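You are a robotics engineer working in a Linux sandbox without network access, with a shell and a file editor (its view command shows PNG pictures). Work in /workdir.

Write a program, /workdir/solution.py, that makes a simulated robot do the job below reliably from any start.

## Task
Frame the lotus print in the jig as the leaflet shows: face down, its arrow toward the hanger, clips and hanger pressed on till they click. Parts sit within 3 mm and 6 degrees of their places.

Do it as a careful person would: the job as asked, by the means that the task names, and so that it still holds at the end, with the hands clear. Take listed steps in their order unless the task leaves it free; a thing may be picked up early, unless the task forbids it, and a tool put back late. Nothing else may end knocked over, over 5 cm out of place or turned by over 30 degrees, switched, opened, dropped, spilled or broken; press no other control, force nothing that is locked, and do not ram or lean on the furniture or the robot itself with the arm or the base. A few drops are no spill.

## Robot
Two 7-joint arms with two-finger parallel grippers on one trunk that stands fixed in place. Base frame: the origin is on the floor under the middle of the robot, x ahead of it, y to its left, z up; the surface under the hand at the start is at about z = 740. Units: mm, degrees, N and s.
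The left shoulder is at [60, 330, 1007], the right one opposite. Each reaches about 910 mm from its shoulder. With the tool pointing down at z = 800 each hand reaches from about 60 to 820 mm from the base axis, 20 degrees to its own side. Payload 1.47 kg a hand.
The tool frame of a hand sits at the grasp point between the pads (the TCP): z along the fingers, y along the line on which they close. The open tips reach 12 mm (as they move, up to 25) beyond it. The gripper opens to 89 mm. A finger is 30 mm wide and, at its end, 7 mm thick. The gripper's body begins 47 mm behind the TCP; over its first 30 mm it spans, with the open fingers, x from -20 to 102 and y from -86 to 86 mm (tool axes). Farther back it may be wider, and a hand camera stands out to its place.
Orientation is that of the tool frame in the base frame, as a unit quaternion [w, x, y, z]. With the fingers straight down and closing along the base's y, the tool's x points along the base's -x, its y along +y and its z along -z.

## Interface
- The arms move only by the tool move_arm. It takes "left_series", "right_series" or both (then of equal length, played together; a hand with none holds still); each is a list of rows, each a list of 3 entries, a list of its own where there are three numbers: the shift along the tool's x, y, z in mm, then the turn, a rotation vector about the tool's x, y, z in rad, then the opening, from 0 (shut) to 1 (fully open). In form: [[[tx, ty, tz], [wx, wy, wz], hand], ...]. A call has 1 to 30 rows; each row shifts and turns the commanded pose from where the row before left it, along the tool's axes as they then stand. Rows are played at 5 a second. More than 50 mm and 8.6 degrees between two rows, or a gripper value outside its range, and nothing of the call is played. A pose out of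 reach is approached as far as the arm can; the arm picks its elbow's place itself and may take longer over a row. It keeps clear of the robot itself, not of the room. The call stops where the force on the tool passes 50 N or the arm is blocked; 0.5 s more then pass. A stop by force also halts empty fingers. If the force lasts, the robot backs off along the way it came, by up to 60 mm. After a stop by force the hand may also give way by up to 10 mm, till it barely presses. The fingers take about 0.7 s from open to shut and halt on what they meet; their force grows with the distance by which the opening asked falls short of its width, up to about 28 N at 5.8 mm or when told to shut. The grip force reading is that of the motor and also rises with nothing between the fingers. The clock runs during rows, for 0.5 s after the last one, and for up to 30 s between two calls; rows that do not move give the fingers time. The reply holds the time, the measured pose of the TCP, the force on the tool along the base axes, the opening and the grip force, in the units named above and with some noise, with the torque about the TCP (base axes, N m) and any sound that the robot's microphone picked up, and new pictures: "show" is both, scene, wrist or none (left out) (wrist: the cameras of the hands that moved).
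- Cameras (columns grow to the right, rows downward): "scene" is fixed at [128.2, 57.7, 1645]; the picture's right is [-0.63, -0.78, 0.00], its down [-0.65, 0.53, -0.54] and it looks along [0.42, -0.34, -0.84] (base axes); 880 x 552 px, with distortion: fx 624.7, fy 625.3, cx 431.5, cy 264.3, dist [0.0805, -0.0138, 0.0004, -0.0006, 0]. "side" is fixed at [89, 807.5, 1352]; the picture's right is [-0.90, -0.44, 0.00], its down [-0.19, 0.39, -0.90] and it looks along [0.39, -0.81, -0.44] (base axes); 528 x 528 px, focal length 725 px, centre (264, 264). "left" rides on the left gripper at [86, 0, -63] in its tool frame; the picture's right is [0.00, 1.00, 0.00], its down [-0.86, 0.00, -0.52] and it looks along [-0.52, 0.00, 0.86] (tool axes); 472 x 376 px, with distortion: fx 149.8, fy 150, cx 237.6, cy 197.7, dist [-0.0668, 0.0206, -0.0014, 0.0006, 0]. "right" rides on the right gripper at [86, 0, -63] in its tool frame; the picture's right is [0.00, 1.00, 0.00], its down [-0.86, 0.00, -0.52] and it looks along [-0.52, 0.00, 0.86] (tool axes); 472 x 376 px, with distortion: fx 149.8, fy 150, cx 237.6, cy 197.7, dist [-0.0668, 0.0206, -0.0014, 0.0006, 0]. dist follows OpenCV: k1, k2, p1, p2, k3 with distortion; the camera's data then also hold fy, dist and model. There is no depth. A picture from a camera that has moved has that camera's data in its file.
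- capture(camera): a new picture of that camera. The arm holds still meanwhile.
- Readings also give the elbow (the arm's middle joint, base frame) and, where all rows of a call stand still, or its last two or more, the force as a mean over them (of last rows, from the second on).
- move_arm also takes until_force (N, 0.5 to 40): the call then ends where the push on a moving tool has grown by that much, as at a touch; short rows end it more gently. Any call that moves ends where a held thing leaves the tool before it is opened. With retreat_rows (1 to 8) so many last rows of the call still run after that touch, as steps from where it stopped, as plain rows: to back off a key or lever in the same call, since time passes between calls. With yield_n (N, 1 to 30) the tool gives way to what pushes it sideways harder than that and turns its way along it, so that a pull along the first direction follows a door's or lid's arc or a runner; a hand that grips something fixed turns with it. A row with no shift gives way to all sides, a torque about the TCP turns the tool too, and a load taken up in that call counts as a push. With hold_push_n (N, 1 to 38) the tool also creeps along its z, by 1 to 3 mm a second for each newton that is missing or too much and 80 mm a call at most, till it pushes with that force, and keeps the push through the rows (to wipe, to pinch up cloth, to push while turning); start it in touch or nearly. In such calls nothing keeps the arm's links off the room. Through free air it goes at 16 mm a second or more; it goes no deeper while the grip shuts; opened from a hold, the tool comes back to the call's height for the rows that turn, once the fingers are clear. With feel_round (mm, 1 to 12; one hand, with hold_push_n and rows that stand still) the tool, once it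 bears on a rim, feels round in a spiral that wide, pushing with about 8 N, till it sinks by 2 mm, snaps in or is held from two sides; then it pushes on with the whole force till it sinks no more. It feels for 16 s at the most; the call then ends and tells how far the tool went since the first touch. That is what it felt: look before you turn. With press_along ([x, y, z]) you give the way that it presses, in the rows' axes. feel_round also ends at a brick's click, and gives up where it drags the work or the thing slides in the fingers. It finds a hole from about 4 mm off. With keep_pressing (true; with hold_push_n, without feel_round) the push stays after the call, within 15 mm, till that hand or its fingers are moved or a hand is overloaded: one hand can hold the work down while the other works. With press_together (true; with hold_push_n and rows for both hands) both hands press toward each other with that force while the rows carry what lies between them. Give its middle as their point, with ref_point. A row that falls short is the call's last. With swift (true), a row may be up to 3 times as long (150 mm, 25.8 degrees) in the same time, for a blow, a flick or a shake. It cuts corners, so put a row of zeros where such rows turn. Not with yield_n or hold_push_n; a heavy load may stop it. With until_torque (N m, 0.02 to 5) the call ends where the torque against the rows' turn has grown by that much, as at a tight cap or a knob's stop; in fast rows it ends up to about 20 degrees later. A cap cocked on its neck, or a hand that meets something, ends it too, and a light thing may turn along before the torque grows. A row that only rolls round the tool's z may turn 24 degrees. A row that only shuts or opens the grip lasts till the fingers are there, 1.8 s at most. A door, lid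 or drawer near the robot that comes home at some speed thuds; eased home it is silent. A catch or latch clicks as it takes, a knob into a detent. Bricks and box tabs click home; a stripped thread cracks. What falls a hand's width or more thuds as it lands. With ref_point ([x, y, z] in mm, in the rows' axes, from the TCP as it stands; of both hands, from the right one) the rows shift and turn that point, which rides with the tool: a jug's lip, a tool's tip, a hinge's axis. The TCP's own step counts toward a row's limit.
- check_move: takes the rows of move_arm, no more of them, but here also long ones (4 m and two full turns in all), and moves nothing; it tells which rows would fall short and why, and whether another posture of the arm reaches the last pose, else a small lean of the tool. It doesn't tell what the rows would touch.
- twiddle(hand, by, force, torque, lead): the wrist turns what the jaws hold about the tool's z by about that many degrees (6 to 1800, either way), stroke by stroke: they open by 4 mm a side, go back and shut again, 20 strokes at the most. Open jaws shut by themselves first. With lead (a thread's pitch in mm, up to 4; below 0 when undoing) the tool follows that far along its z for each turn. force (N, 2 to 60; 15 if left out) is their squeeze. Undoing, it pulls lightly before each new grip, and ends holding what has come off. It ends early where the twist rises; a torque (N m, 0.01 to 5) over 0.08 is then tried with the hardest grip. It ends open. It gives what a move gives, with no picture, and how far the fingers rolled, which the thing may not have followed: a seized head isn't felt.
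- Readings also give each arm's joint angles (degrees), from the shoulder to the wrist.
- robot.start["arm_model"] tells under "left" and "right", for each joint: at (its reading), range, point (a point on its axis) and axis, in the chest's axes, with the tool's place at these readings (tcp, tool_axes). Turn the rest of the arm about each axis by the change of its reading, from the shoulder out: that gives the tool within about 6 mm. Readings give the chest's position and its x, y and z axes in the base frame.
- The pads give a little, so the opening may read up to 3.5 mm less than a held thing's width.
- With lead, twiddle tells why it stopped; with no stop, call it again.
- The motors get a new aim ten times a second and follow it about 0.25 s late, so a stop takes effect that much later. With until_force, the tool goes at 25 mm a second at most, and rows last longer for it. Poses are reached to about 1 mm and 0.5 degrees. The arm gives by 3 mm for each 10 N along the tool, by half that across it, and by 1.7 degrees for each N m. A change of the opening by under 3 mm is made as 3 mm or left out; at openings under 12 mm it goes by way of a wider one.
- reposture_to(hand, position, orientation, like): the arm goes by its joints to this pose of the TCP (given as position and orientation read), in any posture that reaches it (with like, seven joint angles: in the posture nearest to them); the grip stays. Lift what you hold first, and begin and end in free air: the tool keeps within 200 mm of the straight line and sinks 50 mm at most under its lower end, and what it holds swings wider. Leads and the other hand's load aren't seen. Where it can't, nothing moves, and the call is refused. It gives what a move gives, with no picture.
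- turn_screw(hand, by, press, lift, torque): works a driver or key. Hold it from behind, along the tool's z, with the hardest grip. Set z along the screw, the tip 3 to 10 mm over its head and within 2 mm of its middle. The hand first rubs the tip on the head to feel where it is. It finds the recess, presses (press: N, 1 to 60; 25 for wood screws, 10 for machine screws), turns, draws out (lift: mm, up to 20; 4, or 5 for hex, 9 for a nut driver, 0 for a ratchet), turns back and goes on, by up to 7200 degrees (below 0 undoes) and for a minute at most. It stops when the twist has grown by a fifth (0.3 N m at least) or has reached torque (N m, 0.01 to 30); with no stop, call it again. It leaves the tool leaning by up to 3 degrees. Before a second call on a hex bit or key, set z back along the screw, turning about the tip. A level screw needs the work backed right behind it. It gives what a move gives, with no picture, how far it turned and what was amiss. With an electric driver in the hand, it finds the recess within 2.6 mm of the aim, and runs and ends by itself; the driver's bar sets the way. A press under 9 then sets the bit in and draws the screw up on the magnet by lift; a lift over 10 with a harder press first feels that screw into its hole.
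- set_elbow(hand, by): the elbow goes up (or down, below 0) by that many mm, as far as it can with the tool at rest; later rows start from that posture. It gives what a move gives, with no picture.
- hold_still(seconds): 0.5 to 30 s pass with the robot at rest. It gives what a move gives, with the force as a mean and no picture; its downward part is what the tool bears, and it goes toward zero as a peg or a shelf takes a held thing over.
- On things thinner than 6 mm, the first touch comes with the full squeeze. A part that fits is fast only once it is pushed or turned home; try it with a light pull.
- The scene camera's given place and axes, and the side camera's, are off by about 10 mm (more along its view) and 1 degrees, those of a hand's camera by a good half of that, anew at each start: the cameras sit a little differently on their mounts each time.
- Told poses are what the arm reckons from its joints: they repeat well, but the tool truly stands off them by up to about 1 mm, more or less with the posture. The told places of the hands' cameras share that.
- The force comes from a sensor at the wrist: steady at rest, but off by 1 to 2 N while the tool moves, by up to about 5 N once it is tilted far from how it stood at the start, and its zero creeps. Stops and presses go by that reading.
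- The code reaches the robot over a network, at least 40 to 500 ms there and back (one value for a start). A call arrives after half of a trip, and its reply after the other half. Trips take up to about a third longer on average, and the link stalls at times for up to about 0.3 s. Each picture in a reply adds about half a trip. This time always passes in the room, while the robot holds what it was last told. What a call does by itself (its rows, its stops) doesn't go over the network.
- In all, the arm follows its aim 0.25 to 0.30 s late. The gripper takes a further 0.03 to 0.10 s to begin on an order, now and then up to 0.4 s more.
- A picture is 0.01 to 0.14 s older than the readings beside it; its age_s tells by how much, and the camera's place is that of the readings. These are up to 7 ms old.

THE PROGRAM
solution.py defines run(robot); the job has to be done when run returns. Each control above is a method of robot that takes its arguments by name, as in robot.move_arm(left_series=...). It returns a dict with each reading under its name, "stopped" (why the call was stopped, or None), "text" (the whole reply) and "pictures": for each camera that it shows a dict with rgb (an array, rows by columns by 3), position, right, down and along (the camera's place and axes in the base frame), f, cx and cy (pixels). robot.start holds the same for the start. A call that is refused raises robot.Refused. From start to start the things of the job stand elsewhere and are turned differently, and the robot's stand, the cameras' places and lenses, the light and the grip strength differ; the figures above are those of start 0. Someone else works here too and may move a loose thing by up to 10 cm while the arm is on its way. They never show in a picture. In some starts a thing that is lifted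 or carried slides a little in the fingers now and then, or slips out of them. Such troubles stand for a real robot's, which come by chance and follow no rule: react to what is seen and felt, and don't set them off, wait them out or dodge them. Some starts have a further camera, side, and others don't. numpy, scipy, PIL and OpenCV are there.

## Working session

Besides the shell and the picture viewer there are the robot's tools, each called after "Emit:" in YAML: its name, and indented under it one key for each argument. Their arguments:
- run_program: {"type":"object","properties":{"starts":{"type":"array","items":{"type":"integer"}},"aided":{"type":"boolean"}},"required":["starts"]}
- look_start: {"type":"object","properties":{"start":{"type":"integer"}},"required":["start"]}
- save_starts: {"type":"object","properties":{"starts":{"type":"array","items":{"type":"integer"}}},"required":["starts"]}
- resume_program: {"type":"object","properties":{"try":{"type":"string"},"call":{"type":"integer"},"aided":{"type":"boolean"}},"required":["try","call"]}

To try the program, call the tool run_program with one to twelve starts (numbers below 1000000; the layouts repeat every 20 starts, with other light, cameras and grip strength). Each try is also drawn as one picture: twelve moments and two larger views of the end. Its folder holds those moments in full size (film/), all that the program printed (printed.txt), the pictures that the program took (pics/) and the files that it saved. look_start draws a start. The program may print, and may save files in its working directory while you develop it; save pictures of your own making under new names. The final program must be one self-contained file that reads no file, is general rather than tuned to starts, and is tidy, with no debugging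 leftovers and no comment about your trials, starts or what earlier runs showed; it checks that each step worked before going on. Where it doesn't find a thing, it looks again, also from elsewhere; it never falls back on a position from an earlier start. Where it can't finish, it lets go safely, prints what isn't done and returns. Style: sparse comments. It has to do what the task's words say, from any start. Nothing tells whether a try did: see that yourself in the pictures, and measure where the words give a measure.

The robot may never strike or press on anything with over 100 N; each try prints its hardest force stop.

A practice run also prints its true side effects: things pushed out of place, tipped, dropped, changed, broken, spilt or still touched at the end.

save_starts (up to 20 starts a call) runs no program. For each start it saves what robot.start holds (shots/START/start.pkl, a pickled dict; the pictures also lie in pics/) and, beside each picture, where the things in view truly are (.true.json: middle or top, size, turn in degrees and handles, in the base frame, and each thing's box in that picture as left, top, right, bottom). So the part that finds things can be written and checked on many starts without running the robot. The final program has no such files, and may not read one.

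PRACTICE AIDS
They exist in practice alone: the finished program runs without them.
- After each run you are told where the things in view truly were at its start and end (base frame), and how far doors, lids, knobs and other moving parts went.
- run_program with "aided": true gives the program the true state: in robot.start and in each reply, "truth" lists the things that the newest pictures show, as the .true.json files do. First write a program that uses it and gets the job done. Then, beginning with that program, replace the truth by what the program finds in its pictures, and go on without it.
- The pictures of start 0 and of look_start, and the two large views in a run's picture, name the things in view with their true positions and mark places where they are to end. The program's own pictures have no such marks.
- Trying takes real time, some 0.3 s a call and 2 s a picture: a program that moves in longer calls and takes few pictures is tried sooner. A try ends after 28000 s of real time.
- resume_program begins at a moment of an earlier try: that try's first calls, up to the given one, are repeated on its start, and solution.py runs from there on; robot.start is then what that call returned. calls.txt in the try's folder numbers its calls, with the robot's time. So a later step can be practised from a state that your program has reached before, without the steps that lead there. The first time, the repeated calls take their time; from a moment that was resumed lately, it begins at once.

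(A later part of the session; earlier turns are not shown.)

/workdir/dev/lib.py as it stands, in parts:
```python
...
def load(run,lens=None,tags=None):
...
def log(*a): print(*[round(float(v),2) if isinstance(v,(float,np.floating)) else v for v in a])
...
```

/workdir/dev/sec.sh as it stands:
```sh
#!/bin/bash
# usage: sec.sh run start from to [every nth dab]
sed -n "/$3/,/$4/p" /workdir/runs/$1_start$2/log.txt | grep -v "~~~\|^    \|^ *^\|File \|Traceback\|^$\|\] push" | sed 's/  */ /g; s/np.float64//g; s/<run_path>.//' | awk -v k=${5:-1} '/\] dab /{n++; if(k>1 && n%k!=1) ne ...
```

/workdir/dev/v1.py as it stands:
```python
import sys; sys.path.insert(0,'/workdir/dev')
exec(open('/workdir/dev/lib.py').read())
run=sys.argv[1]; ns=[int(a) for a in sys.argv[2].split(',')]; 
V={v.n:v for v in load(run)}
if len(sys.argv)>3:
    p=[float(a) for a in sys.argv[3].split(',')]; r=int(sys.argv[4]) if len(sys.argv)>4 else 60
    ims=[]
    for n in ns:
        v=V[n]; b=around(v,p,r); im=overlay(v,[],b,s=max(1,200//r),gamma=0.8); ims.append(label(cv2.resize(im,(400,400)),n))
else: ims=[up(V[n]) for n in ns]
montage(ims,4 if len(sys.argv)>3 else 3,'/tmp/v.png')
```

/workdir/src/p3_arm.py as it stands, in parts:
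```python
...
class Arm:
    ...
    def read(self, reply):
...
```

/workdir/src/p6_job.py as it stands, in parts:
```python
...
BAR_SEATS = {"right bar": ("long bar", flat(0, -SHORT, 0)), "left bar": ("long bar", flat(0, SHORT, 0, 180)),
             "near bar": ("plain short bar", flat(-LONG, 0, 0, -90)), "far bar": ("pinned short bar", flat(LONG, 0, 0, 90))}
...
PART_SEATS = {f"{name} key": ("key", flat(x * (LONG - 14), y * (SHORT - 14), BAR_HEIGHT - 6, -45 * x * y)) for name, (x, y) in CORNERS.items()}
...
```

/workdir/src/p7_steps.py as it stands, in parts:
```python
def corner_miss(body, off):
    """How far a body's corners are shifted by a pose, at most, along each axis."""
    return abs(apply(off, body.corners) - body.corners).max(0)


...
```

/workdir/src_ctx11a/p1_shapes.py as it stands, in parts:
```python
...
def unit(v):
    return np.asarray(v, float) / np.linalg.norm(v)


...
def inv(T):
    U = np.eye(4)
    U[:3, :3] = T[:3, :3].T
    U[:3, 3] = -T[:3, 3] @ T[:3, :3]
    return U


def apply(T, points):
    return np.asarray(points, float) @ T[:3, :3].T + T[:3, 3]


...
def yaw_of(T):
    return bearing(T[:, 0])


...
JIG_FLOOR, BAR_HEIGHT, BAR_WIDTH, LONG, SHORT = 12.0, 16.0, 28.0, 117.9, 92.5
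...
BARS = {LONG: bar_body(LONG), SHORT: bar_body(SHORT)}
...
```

View /tmp/v.png

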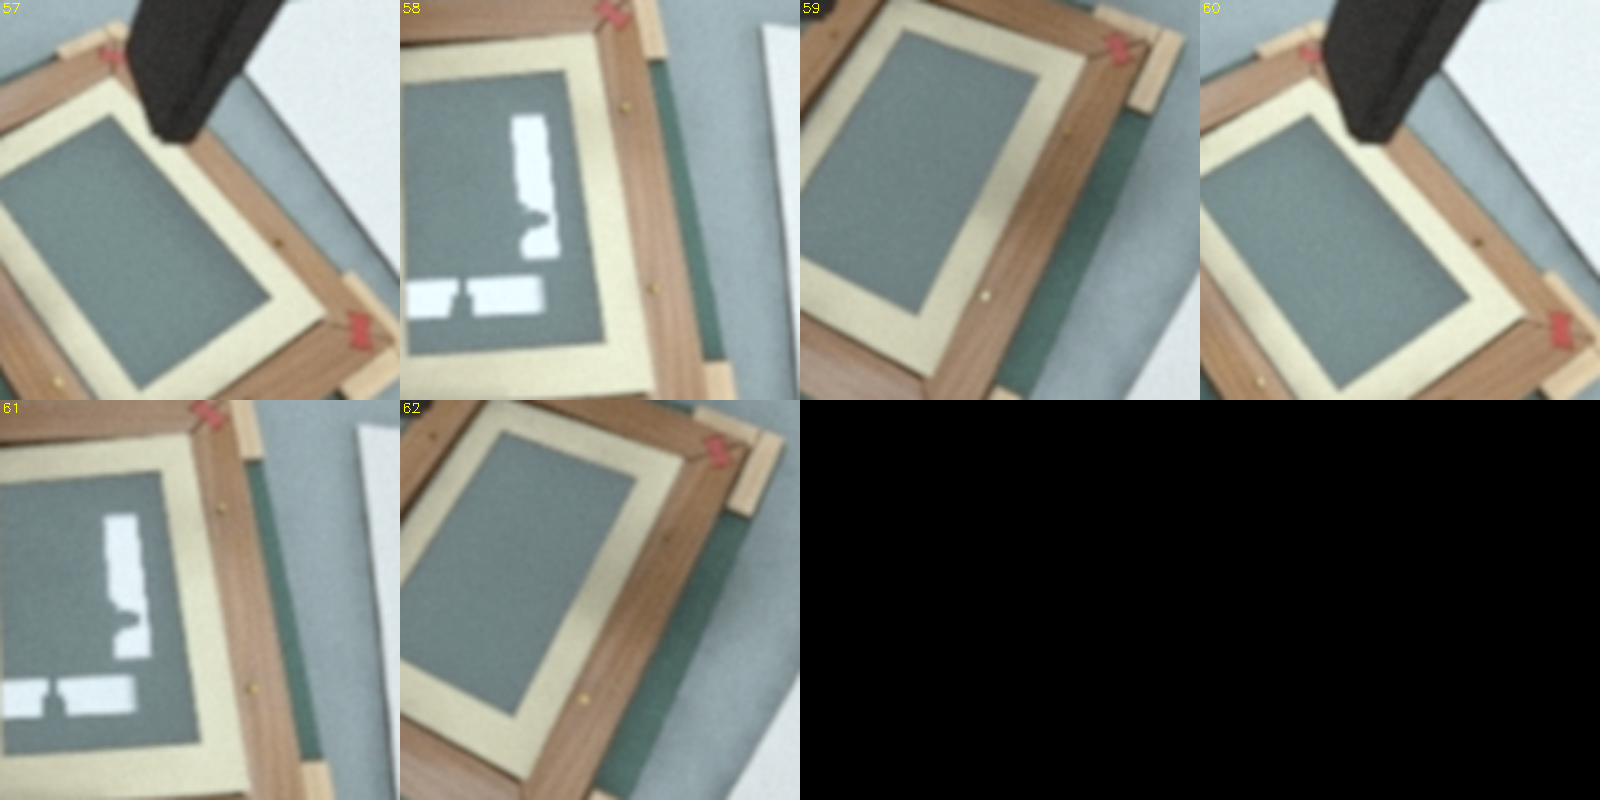

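```bash
cd /workdir; W=180 bash dev/sec.sh 022 87 "CKPT near left key" "CKPT far right key" 5 | head -90
```

```text
[c91 p34] CKPT near left key 91
[c93 p36] part key (334.2 -361.6 749.2 y80.0 t90.0) 1.01 1.32
[c93 p36] pinch key (334.2 -361.6 749.2 y80.0 t90.0) (12, 20, False) 171.0 [ 0. -12. 0.] [-6. 0. 30.57]
[c95 p37] last look key 1.29 237.45
[c97 p37] take key 12 12.0 [ 0.63 0.37 -0.24] [-0.1 0.1 0.3]
[c101 p37] set down key 65.0 13.0 0.41 [-0.1 -0.1 0. ]
[c107 p39] part key (435.8 25.5 752.2 y-1.4 t0.0) 0.97 0.76
[c107 p39] pinch key (435.8 25.5 752.2 y-1.4 t0.0) (18, 26, True) -91.0 [ 0. -0. 0.] [ 0. -0. 25.1]
[c108 p40] last look key 1.21 295.78
[c110 p40] take key 18 18.0 [-0.36 0.31 -0.74] [ 0.2 -0.1 0.1]
[c112 p41] in hand key [-1.68 -0.01 -0. -0. -0. 0.01] [0.86]
[c112 p41] pocket 0.89 27.0
[c112 p41] seat key 0 26 [-1.38 -3.01 0. ] 0.02
[c114 p41] dab key [-0. 0.1] [ 0.08 0.29 11.28] [0. 0.1 0.8] [-0.01, -0.01, -0.01]
[c124 p41] dab key [-1.1 0.6] [-1.19 0.02 11.28] [ 0.1 -0.1 0.4] [0.01, 0.0, 0.0]
[c134 p41] dab key [-0.4 -0.5] [-0.56 -1.05 11.28] [ 0. -0.1 0.9] [0.0, 0.0, 0.0]
[c144 p41] dab key [ 2. -0.7] [ 1.77 -0.56 11.18] [-0.1 0.3 0.9] [-0.03, -0.01, 0.0]
[c154 p42] in hand key [ 0.02 -0.03 -0. -0. 0. 0. ] [0.82]
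[c154 p42] pocket 0.96 25.0
[c154 p42] seat key 0 26 [-1. -2.95 0. ] 0.1
[c156 p42] dab key [-0. 0.1] [-0.1 -0.01 11.28] [-0.3 0.3 0.3] [-0.03, -0.05, 0.0]
[c166 p42] dab key [ 0.5 -0.6] [ 0.88 -1.01 11.38] [ 0. 0.3 -0.1] [-0.04, -0.01, 0.0]
[c176 p42] dab key [-1.8 0.2] [-1.38 -0.43 11.38] [-0.1 0.2 0.5] [-0.01, -0.04, -0.01]
[c186 p42] dab key [2.1 0.5] [ 2.59 0.26 11.28] [-0.2 0.2 -0.3] [-0.02, -0.05, -0.01]
[c198 p42] set down key 0.0 0.0 -0.4 [-0.2 0.2 0.1]
Trouble: the key does not find its place
[c203 p44] part key (438.0 26.6 752.2 y130.3 t0.0) 0.95 2.22
[c203 p44] pinch key (438.0 26.6 752.2 y130.3 t0.0) (18, 26, True) -140.0 [-0. 0. -0.] [ 0. -0. 25.1]
[c204 p45] last look key 1.32 297.56
[c206 p45] take key 18 18.0 [ 0.28 -0.52 -0.24] [0.1 0.2 0. ]
[c208 p46] in hand key [-1.36 -0.18 0. 0. -0. 0. ] [0.97]
[c208 p46] pocket 0.71 35.0
[c208 p46] seat key 0 26 [ 0.39 0.9 -0. ] 0.02
[c210 p46] dab key [-0. 0.1] [-0.13 0.53 11.48] [0.1 0. 0.6] [-0.02, -0.07, -0.01]
[c220 p46] dab key [ 0.7 -0.6] [ 0.5 -0.67 11.18] [ 0.1 -0.1 0.3] [0.03, -0.05, -0.01]
[c230 p46] dab key [ 0.7 -1.2] [ 0.86 -0.74 11.48] [0.3 0. 0.7] [0.0, -0.03, 0.0]
[c240 p46] dab key [0.5 0. ] [ 0.36 -0.25 11.28] [0.3 0.2 0.2] [-0.02, -0.03, -0.01]
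[c250 p47] in hand key [ 0.01 -0.02 0. 0. -0. -0.01] [0.93]
[c250 p47] pocket 0.7 33.0
[c250 p47] seat key 0 26 [ 0.37 0.68 -0. ] -0.06
[c252 p47] dab key [-0. 0.1] [-0.27 0.92 11.48] [0.1 0. 0.8] [-0.01, -0.03, -0.01]
[c262 p47] dab key [-0.3 -0.5] [-0.26 -0.63 11.38] [1. 0. 0.4] [0.01, -0.05, -0.01]
[c272 p47] dab key [-1.2 0. ] [-0.76 0.15 11.28] [ 0.3 0.3 -0.1] [-0.04, -0.03, -0.01]
[c282 p47] dab key [ 0.6 -1.1] [ 0.58 -1.2 11.58] [-0.1 0.2 0.5] [-0.03, -0.06, -0.01]
[c294 p47] set down key 0.0 0.0 -0.3 [-0.3 0.2 0.3]
Trouble: the key does not find its place
[c299 p49] part key (438.7 25.6 752.2 y130.5 t0.0) 0.95 1.73
[c299 p49] pinch key (438.7 25.6 752.2 y130.5 t0.0) (18, 26, True) -140.0 [0. 0. 0.] [ 0. 0. 25.1]
[c300 p50] last look key 1.33 298.78
[c302 p50] take key 18 18.0 [-0.02 0.3 -0.44] [-0.1 0.2 -0.1]
[c304 p51] in hand key [-1.45 0.03 0. 0. -0. -0.01] [0.83]
[c304 p51] pocket 1.0 37.0
[c304 p51] seat key 0 26 [ 0.43 0.23 -0. ] -0.23
[c306 p51] dab key [-0. 0.1] [ 0.36 0.57 11.19] [ 0.2 -0.1 0.6] [-0.01, -0.04, 0.0]
[c312 p51] entered key 4 [-1.55 0.5 6.29] 11.19 0.99 ((134.92273813298507), array([-0., -0., 0.]))
[c316 p51] height near left key -0.22
[c317 p51] CKPT far right key 317
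```

```bash
cd /workdir; W=200 bash dev/sec.sh 022 83 "CKPT right bar" "CKPT near right key" 5 | head -60;  W=200 bash dev/sec.sh 022 81 "CKPT pane" "CKPT mount" 5 | head -60
```

```text
[c24 p18] CKPT right bar 24
[c25 p19] bar again [ 0.13 -0.02 0.34] [0.21 0.05 0.01] 0.92
[c27 p19] take long bar 28.0 28.1 [-0.5 -0.54 0.39] [0.1 0.4 0.1]
[c28 p20] jig [ 0.4 -0.5 0. ] 0.68 148.0
[c28 p20] jig [ 0.39 -0.51 0. ] 0.68 148.0
[c28 p20] in hand long bar [ 0.33 0.03 4.56 -0.07 -1.24 0.03] [0.67 0.85 0.92 0.83 0.82 0.94 0.84]
[c30 p20] bar down [0.57 0.72 0.72] [ 0.6 -0.2 0. ] [0.05, 0.03, -0.01]
[c33 p21] jig [0.18 0.49 0. ] 0.75 183.0
[c33 p21] jig [0.08 0.5 0. ] 0.78 184.0
[c33 p21] bar seated right bar [0.36 0.55 0.23] [-0.02 0.01 0.2 ] 0.96 0.97 0.96 0.95
[c33 p21] CKPT left bar 33
[c34 p22] bar again [ 1.04 -0.55 0.02] [ 0.03 -0. -0.12] 0.99
[c36 p22] take long bar 28.0 28.1 [-0.01 -0.29 0.75] [ 0. -0.4 -0.1]
[c38 p23] jig [-0.13 -0.07 0. ] 0.93 138.0
[c38 p23] in hand long bar [-0.48 -0.11 -0.44 -0.02 -0.13 0.04] [0.89 0.89 0.81 0.58 0.9 0.82 0.6 ]
[c40 p23] bar down [ 0.64 -0.45 0.83] [ 0. -0.5 -0.6] [0.07, -0.02, -0.01]
[c43 p24] jig [-0.41 -0.19 0. ] 0.87 159.0
[c43 p24] bar seated left bar [ 0.6 -0.46 -0.12] [-0.17 -0.04 0.16] 0.98 0.8 0.98 0.95
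[c43 p24] CKPT near bar 43
[c44 p25] bar again [-0.56 -0.28 0.25] [ 0.14 -0.01 0.11] 0.95
[c46 p25] take plain short bar 28.0 28.1 [-0.67 0.3 -0.09] [ 0.1 -0.2 0.3]
[c47 p26] jig [-0.12 0.34 0. ] 0.92 114.0
[c47 p26] in hand plain short bar [ 1.78 -0.08 -4.7 7.5 2.33 -0.01] [0.78 0.84 0.84 0.75 0.93 0.93 0.82]
[c49 p26] bar down [ 0.24 -1.48 18.34] [-0.1 -0.7 -0.7] [0.1, -0.01, 0.01]
[c51 p26] bar down [ 0.56 -0.91 17.21] [0.1 0. 0.3] [-0.09, 0.03, 0.0]
[c53 p26] bar down [ 0.28 -1.51 10.64] [ 0. -0.3 -0.1] [0.08, 0.03, 0.02]
[c55 p26] bar down [-1.58 -0.7 11.31] [ 0.2 -0.5 0. ] [0.08, 0.0, -0.01]
[c56 p27] jig [0.01 0.01 0. ] 0.93 150.0
[c56 p27] in hand plain short bar [-1.14 -0.1 -0.26 -0.02 0.01 -0.16] [0.77 0.77 0.74 0.73 0.74 0.74 0.75]
[c58 p27] bar down [-0.13 -1.17 10.74] [-0.2 -0.1 -0.5] [0.1, -0.02, 0.01]
[c60 p27] bar down [ 1.67 -1.54 17.43] [-0.1 -0.1 -1. ] [0.01, -0.02, 0.0]
[c62 p27] bar down [-1.47 -1.58 11.31] [-0.3 -0.2 0. ] [-0.02, 0.01, 0.03]
[c64 p27] bar down [-0.28 -0.01 10.26] [-0.2 -0.4 -0.1] [0.09, 0.02, 0.03]
[c66 p27] bar down [-0.03 -0.86 11.35] [ 0. 0.2 -0.2] [0.02, 0.0, -0.01]
Lost: the plain short bar does not go down into the jig
[c70 p29] jig [0.01 0.13 0. ] 0.89 132.0
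[c70 p29] fallen bar [((0.8), '(439.1 -188.1 752.0 y-90.1 t0.0)'), ((0.83), '(439.1 -191.6 752.0 y-89.9 t0.0)'), ((0.83), '(439.2 -191.7 752.0 y-89.9 t0.0)'), ((0.81), '(438.9 -195.0 752.0 y-90.2 t0.0
[c73 p29] felt bar 767.94 (439.1 -191.6 752.0 y-89.9 t0.0) -0.09
[c74 p30] jig [ 0.01 -0.22 0. ] 0.91 170.0
[c74 p30] bar seated near bar [ 0.34 0.34 -0.36] [-0.09 -0.03 -0.11] 0.91 0.54 0.91 0.91
[c74 p30] CKPT far bar 74
[c75 p31] bar again [-4.62 6.27 0.11] [0.04 0.01 0.68] 0.17
Lost: the pinned short bar is not where it was
[c78 p33] jig [ 0.52 -1.01 0. ] 0.86 92.0
[c78 p33] fallen bar [((0.96), '(548.5 52.7 746.0 y8.9 t0.0)'), ((0.96), '(548.5 52.7 746.0 y8.9 t0.0)'), ((0.96), '(548.5 52.7 746.0 y8.9 t0.0)')]
[c79 p34] bar again [ 0.23 -0.07 0.16] [ 0.17 0.02 -0.11] 0.97
[c81 p34] take pinned short bar 28.0 28.1 [-0.25 0.19 1.01] [ 0.8 -0.3 0.7]
[c82 p35] jig [0.3 0.86 0. ] 0.98 105.0
[c82 p35] in hand pinned short bar [ 0.73 -0.02 -0.35 0.01 -0.02 0.07] [0.84 0.83 0.84 0.79 0.87 0.87 0.85]
[c84 p35] bar down [-0.47 0.86 0.35] [ 0.4 -0.2 0.3] [0.0, 0.05, 0.01]
[c87 p36] jig [-0.08 0.35 0. ] 0.82 139.0
[c87 p36] bar seated far bar [ 0.66 1.08 -0.03] [-0.1 -0. 0.35] 0.88 1.67 0.88 0.89
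[c87 p36] CKPT near right key 87
[c153 p51] CKPT pane 153
[c154 p52] rack [0.66 1.4 0. ] 0.68 425.0
[c157 p52] take mount 2.0 2.0 [-0.67 0.13 -0.18] [-0.3 -0.1 0.2]
[c158 p52] slid mount 59.8 60.2 [ 0. 0.2 -0.2]
[c162 p53] rack [ 0.09 -2.71 0. ] 0.67 404.0
[c165 p53] take backing 4.0 4.3 [-0.05 0.24 -0.11] [0.3 0.5 0.2]
[c166 p53] slid backing 53.8 54.1 [-0.6 0.5 -1. ]
[c170 p54] rack [-1.57 2.08 0. ] 0.75 372.0
[c173 p54] take pane 3.0 2.9 [-0.06 -0.14 0.23] [ 0.1 -0.3 0.5]
[c174 p54] slid pane -10 -8.9 [ 0.1 0.4 -0.7]
[c176 p55] jig [-0.17 0.3 0. ] 0.94 144.0
[c178 p55] sheet corner pane [1.02 0.31 0.87] [-0.7 0.1 -0.6] [0.03, -0.08, 0.08]
[c180 p55] sheet wall True [ 1.5 -0.56 3.21] [-0.1 -0.7 -1.4] [0.11, -0.14, 0.13]
[c182 p55] sheet level True 2.61 [0.84 0.65 2.01] [-0.5 -0.3 -1.1] [0.09, -0.05, 0.05]
[c184 p55] sheet foot True [ 0.09 -1.33 2.56] [-1.1 0.4 -1.1] [0.17, -0.08, 0.03]
[c190 p56] jig [-0.08 -0.1 0. ] 0.93 110.0
[c194 p56] sheet heights pane [11.18 1.09] 0.46 False
Lost: the pane does not lie flat in the rebate
[c198 p59] jig [0.64 0.09 0. ] 0.95 122.0
[c198 p59] sheet fits pane [0.91 0.91 0.91 0.91 0.91] ['(510.4 -285.7 764.2 y1.3 t3.8)', '(509.8 -286.2 765.3 y0.9 t3.0)', '(510.1 -286.0 764.8 y1.1 t3.0)']
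[c198 p59] sheet found pane (1.1 3.7 13.3 y0.9 t3.0) (-56.5 244.8 15.5 y0.8 t87.1) 0
[c198 p59] fallen sheet [1.05 3.59 9.27] None
[c201 p59] shoved (508.5 -209.8 792.6 y1.0 t180.0) 0.2 [ 0.34 -0.08 -0.2 ] [-0.4 0.2 -0.5]
[c206 p62] jig [-0. -0.64 0. ] 0.97 115.0
[c206 p62] sheet fits pane [0.92 0.77 0.92 0.92 0.92] ['(508.3 -291.4 757.0 y0.6 t0.1)', '(507.6 -290.5 761.6 y1.0 t3.5)', '(508.4 -291.5 757.0 y0.6 t0.2)']
[c206 p62] sheet found pane (-0.4 -0.9 5.0 y0.6 t0.2) (-58.3 239.6 10.4 y0.5 t90.0) 0
[c207 p63] jig [-0.74 0.25 0. ] 0.89 114.0
[c211 p63] sheet heights pane [1.18 1.39] 0.8 False
[c211 p63] CKPT mount 211
```

```bash
cd /workdir; grep "bar seated\|bar down" runs/022_start87/log.txt | cut -c1-150; for r in 020 021 022; do cat runs/${r}_start*/log.txt | grep "entered key" | awk '{print $5}' | sort -n | uniq -c | awk '{printf "%s:%s ",$2,$1}'; echo; done; for r in 020 021 022; do cat runs/${r}_start*/log.txt | grep "entered clip\|entered hanger" | awk '{print $5}' | sort -n | uniq -c | awk '{printf "%s:%s ",$2,$1}'; echo; done; python3 dev/v1.py 022_start87 40,41,45,46,50,30,27,24 404,-112,768 36
```

```text
[c30 p20] bar down [-0.18  0.08  0.26] [-0.1 -0.3  0. ] [0.04, -0.09, -0.01]
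[c33 p21] bar seated right bar [ 0.59 -0.24  0.05] [-0.13  0.03 -0.  ] 0.96 0.24 0.96 0.96
[c40 p23] bar down [ 0.47 -0.14  6.72] [-0.1  0.1 -0.6] [-0.01, -0.04, -0.01]
[c43 p23] bar down [0.77 1.17 4.9 ] [-0.1 -0.1 -0.7] [0.02, -0.04, -0.01]
[c46 p23] bar down [0.81 1.58 0.6 ] [ 0.3  0.1 -0.2] [-0.01, 0.03, 0.0]
[c49 p24] bar seated left bar [-1.19  1.54 -0.22] [-0.26  0.07  0.36] 0.95 2.36 0.95 0.96
[c55 p26] bar down [0.89 0.39 0.07] [0.2 0.2 0.5] [-0.05, 0.0, 0.01]
[c58 p27] bar seated near bar [ 0.37  0.47 -0.23] [-0.14 -0.02  0.08] 0.86 0.63 0.86 0.86
[c64 p29] bar down [ 0.24 -1.67 16.02] [ 0.1 -0.2  0. ] [0.07, 0.01, -0.01]
[c66 p29] bar down [-0.23 -0.94 15.95] [0.2 0.3 0.3] [0.03, 0.01, -0.01]
[c68 p29] bar down [ 1.18 -1.75 16.44] [-0.2 -0.1  0.3] [0.09, -0.01, 0.0]
[c70 p29] bar down [-1.51 -0.53  0.35] [-0.2  0.   0.4] [-0.04, -0.05, 0.0]
[c73 p30] bar seated far bar [-0.42 -0.61 -0.04] [-0.16  0.02 -0.15] 0.88 0.86 0.88 0.83
1:35 2:5 3:3 4:2 5:1 8:2 
1:28 2:8 3:4 4:1 7:1 12:1 
1:30 2:12 4:2 7:2 10:1 15:1 
1:17 2:13 3:11 4:5 5:1 6:5 9:3 10:1 11:1 20:1 
1:18 2:6 3:6 4:9 5:6 6:3 7:1 9:2 13:1 16:2 17:1 
1:14 2:6 3:9 4:4 5:2 6:4 7:2 8:1 9:3 11:2 12:3 
```

View /tmp/v.png

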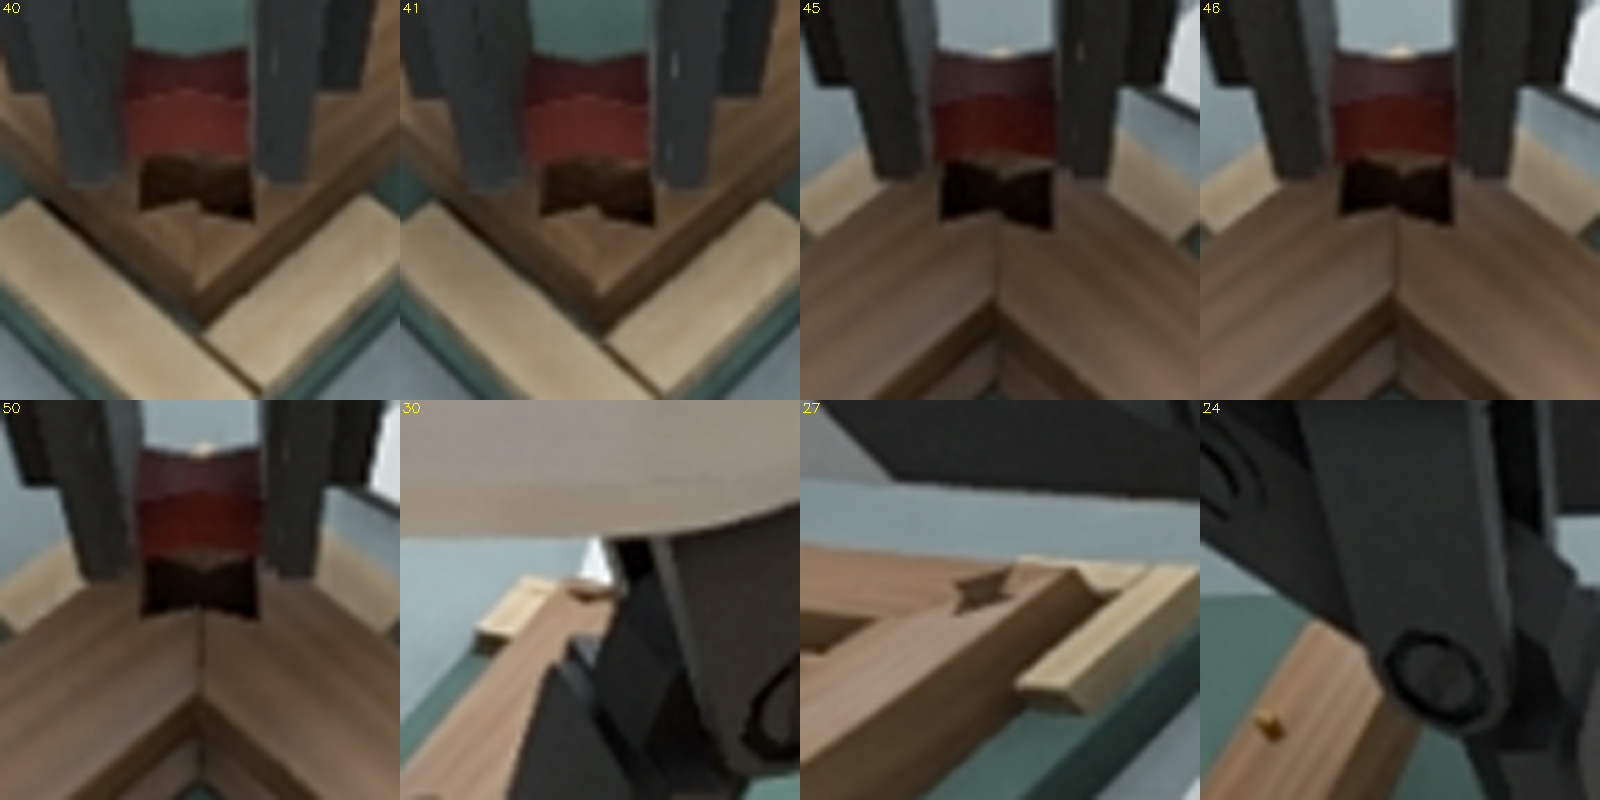

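```bash
cd /workdir; cat > dev/t92.py <<'EOF'
import sys; sys.path.insert(0,'/workdir/dev')
exec(open('/workdir/dev/lib.py').read())
import re
rows=[]; M=[]
for run in sorted(glob.glob('/workdir/runs/02[0-9]_*')):
    f=run+'/ckpt/near_right_key.pkl'
    if not os.path.exists(f): continue
    st=pickle.load(open(f,'rb')); L=open(run+'/log.txt').read()
    for name,(kind,seat) in PART_SEATS.items():
        if kind!='key': continue
        a,b=name.split()[:2]
        d=[apply(st['seated'][n+' bar'][1]@inv(BAR_SEATS[n+' bar'][1]),seat[:3,3])-seat[:3,3] for n in (a,b)]
        u=unit(np.sign(seat[:3,3])*(1,1,0))
        sec=L.split('CKPT '+name)[1].split('CKPT')[0]
        rows.append((abs((d[0]-d[1])@u),(d[0]-d[1])@(u*(1,-1,0)),sec.count('] dab '),os.path.basename(run)[-11:],name))
    for n,(k,s) in BAR_SEATS.items():
        T=inv(s)@st['seated'][n][1]; M.append((T[0,3],T[1,3],yaw_of(T),corner_miss(BARS[LONG if k=='long bar' else SHORT],T)[1]))
rows.sort(reverse=True)
for r in rows[:28]: print('%.2f gap %.2f dabs %d %s %s'%r)
print([ (round(r[0],1),round(r[1],1),r[2]) for r in rows[28:] if r[2]>4])
M=np.array(M); print(M.reshape(-1,4,4).mean(0),M.reshape(-1,4,4).std(0),np.sort(M[:,3])[-20:])
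EOF
python3 dev/t92.py; sed -n 120,227p src/p1_shapes.py
```

```text
3.10 gap 0.21 dabs 8 020_start70 far right key
2.18 gap -2.15 dabs 4 020_start71 far left key
2.00 gap -0.79 dabs 15 022_start89 near right key
1.96 gap -0.59 dabs 1 022_start84 far right key
1.96 gap -0.72 dabs 84 022_start87 near left key
1.82 gap 0.92 dabs 2 020_start71 near left key
1.64 gap -0.69 dabs 1 021_start74 far left key
1.61 gap -0.10 dabs 1 022_start86 far left key
1.60 gap -0.87 dabs 41 020_start69 far right key
1.57 gap -0.61 dabs 1 020_start66 near left key
1.56 gap -1.66 dabs 2 020_start71 near right key
1.51 gap 0.41 dabs 2 022_start78 far right key
1.46 gap -1.51 dabs 25 020_start67 near right key
1.46 gap 0.71 dabs 41 021_start83 near right key
1.40 gap 0.44 dabs 1 020_start63 far right key
1.39 gap 0.23 dabs 2 022_start90 near left key
1.38 gap 0.87 dabs 1 022_start81 near right key
1.37 gap -0.55 dabs 1 022_start72 near left key
1.37 gap -0.61 dabs 23 020_start60 far right key
1.34 gap -1.26 dabs 1 021_start76 far left key
1.34 gap 0.62 dabs 12 021_start74 far right key
1.31 gap -1.09 dabs 2 022_start78 far left key
1.30 gap -0.46 dabs 1 021_start76 near left key
1.26 gap -0.61 dabs 2 022_start80 near left key
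1.24 gap 0.20 dabs 3 021_start85 near right key
1.23 gap -1.23 dabs 2 021_start79 far left key
1.21 gap 0.34 dabs 1 020_start69 near right key
1.20 gap -0.41 dabs 1 021_start75 far right key
[(np.float64(1.1), np.float64(-0.7), 42), (np.float64(0.8), np.float64(-0.6), 7), (np.float64(0.8), np.float64(-1.4), 41), (np.float64(0.6), np.float64(0.9), 7), (np.float64(0.5), np.float64(-0.8), 7), (np.float64(0.4), np.float64(1.1), 8), (np.float64(0.3), np.float64(0.2), 10), (np.float64(0.1), np.float64(-1.0), 41), (np.float64(0.0), np.float64(-0.3), 107)]
[[ 0.36  0.09  0.11  0.86]
 [-0.61  0.4   0.08  0.99]
 [ 0.42  0.22  0.14  0.69]
 [ 0.29  0.21  0.05  0.96]] [[0.46 0.46 0.26 0.42]
 [0.6  0.49 0.25 0.51]
 [0.58 0.37 0.19 0.31]
 [0.68 0.67 0.28 0.4 ]] [1.31 1.35 1.36 1.39 1.4  1.41 1.41 1.44 1.48 1.57 1.58 1.6  1.64 1.67 1.78 1.96 2.01 2.05 2.08 2.36]
        first = 0
        for V in prisms:
            n = len(V) // 2
            i = np.arange(n)
            j = (i + 1) % n
            cap = np.cross(V[1] - V[0], V[2] - V[1])
            N = np.r_[np.cross(V[j] - V[i], V[i + n] - V[i]), [cap, cap]]
            on = np.r_[V[:n], V[[0, n]]]
            N *= (np.sign(((on - V.mean(0)) * N).sum(1)) / np.linalg.norm(N, axis=1))[:, None]
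            self.starts.append(len(normals))
            edges += list(first + np.r_[np.c_[i, j], np.c_[i + n, j + n], np.c_[j, j + n]])
            sides += list(len(normals) + np.r_[np.c_[i, i * 0 + n], np.c_[i, i * 0 + n + 1], np.c_[i, j]])
            normals += list(N)
            offsets += list((N * on).sum(1))
            first += 2 * n
        self.edges, self.sides, self.normals, self.offsets = map(np.array, (edges, sides, normals, offsets))

    def depth(self, T, rays):
        """Distance along each ray from the origin to the body at pose T; inf where it misses."""
        slope = rays @ T[:3, :3] @ self.normals.T
        with np.errstate(divide="ignore", invalid="ignore"):
            t = (self.offsets - self.normals @ inv(T)[:3, 3]) / slope
        enter = np.maximum.reduceat(np.where(slope < 0, t, -np.inf), self.starts, 1)
        leave = np.minimum.reduceat(np.where(slope >= 0, t, np.inf), self.starts, 1)
        return np.where((enter < leave) & (leave > 0), enter, np.inf).min(1)

    def distance(self, T, points):
        """Lower bound of each point's distance from the body at pose T; negative inside."""
        heights = apply(inv(T), points) @ self.normals.T - self.offsets
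        return np.maximum.reduceat(heights, self.starts, -1).min(-1)


def tip_reach(width):
    return np.sqrt(55 ** 2 - (width / 2 - 9) ** 2) - 29.9


def both_sides(prisms):
    return [V * (1, side, 1) for V in prisms for side in (1, -1)]


def pads(width):
    y, z = width / 2 + 0.2, tip_reach(width) - 2.4
    face = [(-15, z - 42), (15.8, z - 42), (15.8, z - 2.4), (14.4, z), (-13.6, z), (-15, z - 2.4)]
    return Body(both_sides([prism(face, y, y + 6.7, 1), box(-6.8, 7.6, y + 5, y + 13.7, z - 42, z - 10.4)]))


def knuckles(width):
    y, z = width / 2, tip_reach(width)
    links = [(y, z - 41), (y + 18, z - 39), (y + 36, z - 58), (y + 36, z - 70), (48, -95), (10, -80)]
    return Body(both_sides([prism(links, -18, 18, 0)]) + [box(-21, 21, -46, 46, -80, -46)])


# The jig's origin is on its floor, a bar's under the middle of its outer face, with y inward.
JIG_FLOOR, BAR_HEIGHT, BAR_WIDTH, LONG, SHORT = 12.0, 16.0, 28.0, 117.9, 92.5
JIG_BASE = Body([box(-136.9, 136.9, -111.5, 111.5, -JIG_FLOOR, 0)])
JIG_BLOCKS = Body(both_sides([V * (end, 1, 1) for end in (1, -1) for V in (
    prism([(93.5, 0), (108.5, 0), (108.5, 8), (96, 8), (93.5, 5.5)], 78.9, 133.9, 0),
    prism([(118.9, 0), (133.9, 0), (133.9, 8), (121.4, 8), (118.9, 5.5)], 53.5, 93.51, 1))]))


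def bar_body(half):
    w, along, inward = BAR_WIDTH, unit([-1, 1]), unit([-1, -1])
    pocket = np.array([half - 14, 14])
    a, d = pocket - 4.1 * along, pocket + 4.1 * along
    b, c = pocket - 6.8 * along + 9.5 * inward, pocket + 6.8 * along + 9.5 * inward
    top = [[(half, 0), a, b, (b[0], 0)], [(b[0], 0), b, c, (c[0], w), (0, w), (0, 0)], [c, d, (half - w, w)]]
    lip = prism([(-half, 0), (half, 0), (half - 34, 34), (34 - half, 34)], 0, 4)
    return Body([lip] + [prism(p, 4, BAR_HEIGHT) * (end, 1, 1) for p in top for end in (1, -1)], (150, 100, 65))


BARS = {LONG: bar_body(LONG), SHORT: bar_body(SHORT)}
PIN = Body([prism(disc(0, 0, 2, 12), 0, 5)])
PINS = {"long bar": (-45, 45), "pinned short bar": (0,)}
PIN_INSET, BOARD_HEIGHT = 18.0, 6.0

# The rack's origin is on its plate, a sheet's in the middle of the edge that it stands on.
PLATE_HEIGHT, SHEET_X, SHEET_HALF, SHEET_HEIGHT = 8.0, 60.3, 88.9, 127.0
SLOTS = {"mount": 90.0, "backing": 30.0, "pane": -30.0, "print": -90.0}
THICK = {"mount": 2.0, "backing": 4.0, "pane": 3.0, "print": 2.0}
PLATE = Body([box(-159, 159, -124, 124, -PLATE_HEIGHT, 0)])
RAILS = Body([box(SHEET_X - 70, SHEET_X + 70, y + side * (THICK[name] / 2 + 1), y + side * (THICK[name] / 2 + 9), 0, 21)
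              for name, y in SLOTS.items() for side in (1, -1)])
SHEETS = {name: Body([box(-SHEET_HALF, SHEET_HALF, -t / 2, t / 2, 0, SHEET_HEIGHT)]) for name, t in THICK.items()}
SHEETS["mount"] = Body([box(x0, x1, -1, 1, z0, z1) for x0, x1, z0, z1 in (
    (-88.9, 88.9, 0, 18), (-88.9, 88.9, 109, 127), (-88.9, -70.9, 0, 127), (70.9, 88.9, 0, 127))])


def lying(name):
    """A sheet's pose, face down, in axes that have their origin under its middle."""
    return shift(0, -SHEET_HEIGHT / 2, THICK[name] / 2) @ turn(X * -90)


# A sheet's face is toward its y. The frames on its edges have z outward.
SHEET_MIDDLE = shift(z=SHEET_HEIGHT / 2)
SHEET_FLIPS = [SHEET_MIDDLE @ turn(axis * 180) @ inv(SHEET_MIDDLE) for axis in (0 * X, X, Y, Z)]
SHEET_EDGES = [(SHEET_MIDDLE @ turn(Y * 90 * k) @ shift(z=reach), half)
               for k, (reach, half) in enumerate([(SHEET_HEIGHT / 2, SHEET_HALF), (SHEET_HALF, SHEET_HEIGHT / 2)] * 2)]

# A small part's origin is in its middle or that of its hub; x runs along the key, tab or ring.
RING = [prism([disc(20, 0, r, 8)[k] for r, k in ((9.6, i - 1), (9.6, i), (5, i), (5, i - 1))], -7, -5) for i in range(8)]
PARTS = {
    "key": Body([prism([(0, -3.4), (9 * end, -6), (9 * end, 6), (0, 3.4)], -6, 6) for end in (1, -1)], (160, 50, 50)),
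    "clip": Body([prism(disc(0, 0, 7, 16), -7, 7), box(0, 23.7, -4.3, 4.3, -7, -4.5)]),
    "hanger": Body([prism(disc(0, 0, 7, 16), -7, 7), box(0, 14, -5, 5, -7, -5)] + RING, (150, 110, 30)),
}
HALF_HEIGHT = {"key": 6.0, "clip": 7.0, "hanger": 7.0}
COUNTS = {"key": 4, "hanger": 1, "clip": 4}
POCKET = Body([prism([(0, -4.1), (9.8 * end, -6.8), (9.8 * end, 6.8), (0, 4.1)], -0.1, 0) for end in (1, -1)])
```

```bash
cd /workdir; grep -A1 "^20[89] \|^21[0-6] \|^23[3-6] " runs/022_start80/moves.txt | grep -v "^--" | cut -c1-220; python3 dev/v1.py 022_start80 60,61,62,63,64,65
```

```text
208 move_arm 2 {} t 467.7 [492.4, -292.6, 844.8] w 0.0 22.1 F [-0.2, -0.3, -0.2] M [0.06, -0.02, 0.01] J [  0   4   5 134  -1  42   5] E [ 132 -325 1296]   1.9s
   ERR 208 0 [0.7 0.4 0.2] [-0.  0. -0.]
209 move_arm 5 {'show': 'wrist', 'swift': True} t 469.3 [683.6, -425.6, 929.4] w 44.5 0.0 F [-0.3, -0.2, 0.2] M [0.04, -0.03, 0.01] J [-8 34  0 76  0 70 -9] E [ 265 -361 1221]   3.0s
   ERR 209 2 [-0.47 -1.98 -1.99] [-0.12 -0.12  0.13]
210 move_arm 2 {} t 470.6 [683.3, -422.7, 904.9] w 44.5 0.0 F [-0.1, -0.3, 0.1] M [0.05, 0.0, 0.0] J [-8 35  0 79  0 66 -9] E [ 268 -361 1218]   1.3s
   ERR 210 1 [0.37 1.51 0.51] [ 0.22 -0.12  0.02]
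211 move_arm 8 {'until_force': 4} t 472.8 [682.9, -425.0, 887.1] w 44.5 0.1 F [-0.1, -0.2, -0.3] M [0.05, 0.0, 0.01] J [-8 35  0 81  0 64 -8] E [ 270 -361 1216]   2.4s
   ERR 211 1 [-0.03 -0.79  0.71] [-0.12  0.23  0.14]
212 move_arm 2 {} t 474.7 [682.9, -424.9, 887.1] w 2.0 24.4 F [-0.1, -0.2, -0.3] M [0.04, 0.01, 0.01] J [-8 35  0 81  0 64 -8] E [ 270 -361 1216]   3.9s
213 move_arm 24 {'until_force': 4} t 480.2 [585.2, -424.5, 901.9] w 2.0 24.5 F [-0.3, 0.0, -0.2] M [0.02, -0.03, 0.01] J [-10  16  -1 108   0  56 -10] E [ 187 -352 1275]   8.8s
   ERR 213 1 [ 0.1   0.24 -0.2 ] [0. 0. 0.]
214 move_arm 9 {} t 482.6 [584.7, -335.9, 893.7] w 2.3 24.2 F [-1.0, -2.9, 0.0] M [0.14, 0.26, -0.01] J [ 13  21  -1 106 -37  67  32] E [ 208 -296 1263]   6.5s
   ERR 214 0 [-0.65 -1.7  -0.23] [-0.03 -0.28 -0.18]
215 move_arm 6 {'show': 'wrist', 'swift': False} t 484.5 [522.4, -207.6, 905.8] w 2.0 24.0 F [0.4, -0.6, 0.1] M [0.12, 0.07, -0.02] J [ 24  12   6 116 -39  68  48] E [ 161 -279 1282]   5.7s
   ERR 215 2 [0.29 1.8  0.8 ] [-0.01  0.03 -0.07]
216 move_arm 2 {} t 485.7 [522.2, -209.0, 890.3] w 2.0 23.6 F [0.2, -0.5, 0.1] M [0.09, 0.04, 0.01] J [ 24  13   6 117 -40  66  49] E [ 165 -277 1280]   2.3s
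   ERR 216 0 [-0.35 -0.07 -0.7 ] [0.07 0.17 0.24]
233 move_arm 18 {'until_force': 2.0} t 520.0 [492.0, -293.3, 785.1] w 0.0 21.8 F [-0.3, -0.3, 0.3] M [0.06, -0.04, 0.02] J [  1  12   4 136  -1  32   6] E [ 172 -325 1283] STOP stopped in row 16 (right hand): the force o
234 move_arm 3 {} t 521.5 [490.6, -294.1, 917.1] w 0.0 22.4 F [-0.4, -0.5, -0.5] M [0.08, -0.04, 0.01] J [  1  -4   4 130   0  54   4] E [  93 -326 1303]   2.9s
   ERR 234 0 [-1.4 -0.8  0. ] [ 0.    0.11 -0.11]
235 move_arm 9 {'show': 'wrist', 'swift': True} t 523.9 [594.8, -703.0, 890.2] w 88.8 0.2 F [-0.4, -0.3, 0.5] M [0.05, -0.04, 0.02] J [-28  34 -11  85  15  54 -45] E [ 237 -437 1221]   3.4s
   ERR 235 2 [ 1.87  1.09 -0.06] [ 0.04 -0.13 -0.46]
236 move_arm 8 {'show': 'wrist', 'swift': True} t 526.3 [593.9, -534.5, 898.0] w 88.8 0.1 F [-0.3, -0.2, 0.2] M [0.02, -0.03, 0.02] J [-13  17 -10 110   9  44 -28] E [ 191 -370 1271]   3.7s
   ERR 236 2 [ 0.7  -0.41  0.14] [-0.13 -0.02  0.22]
```

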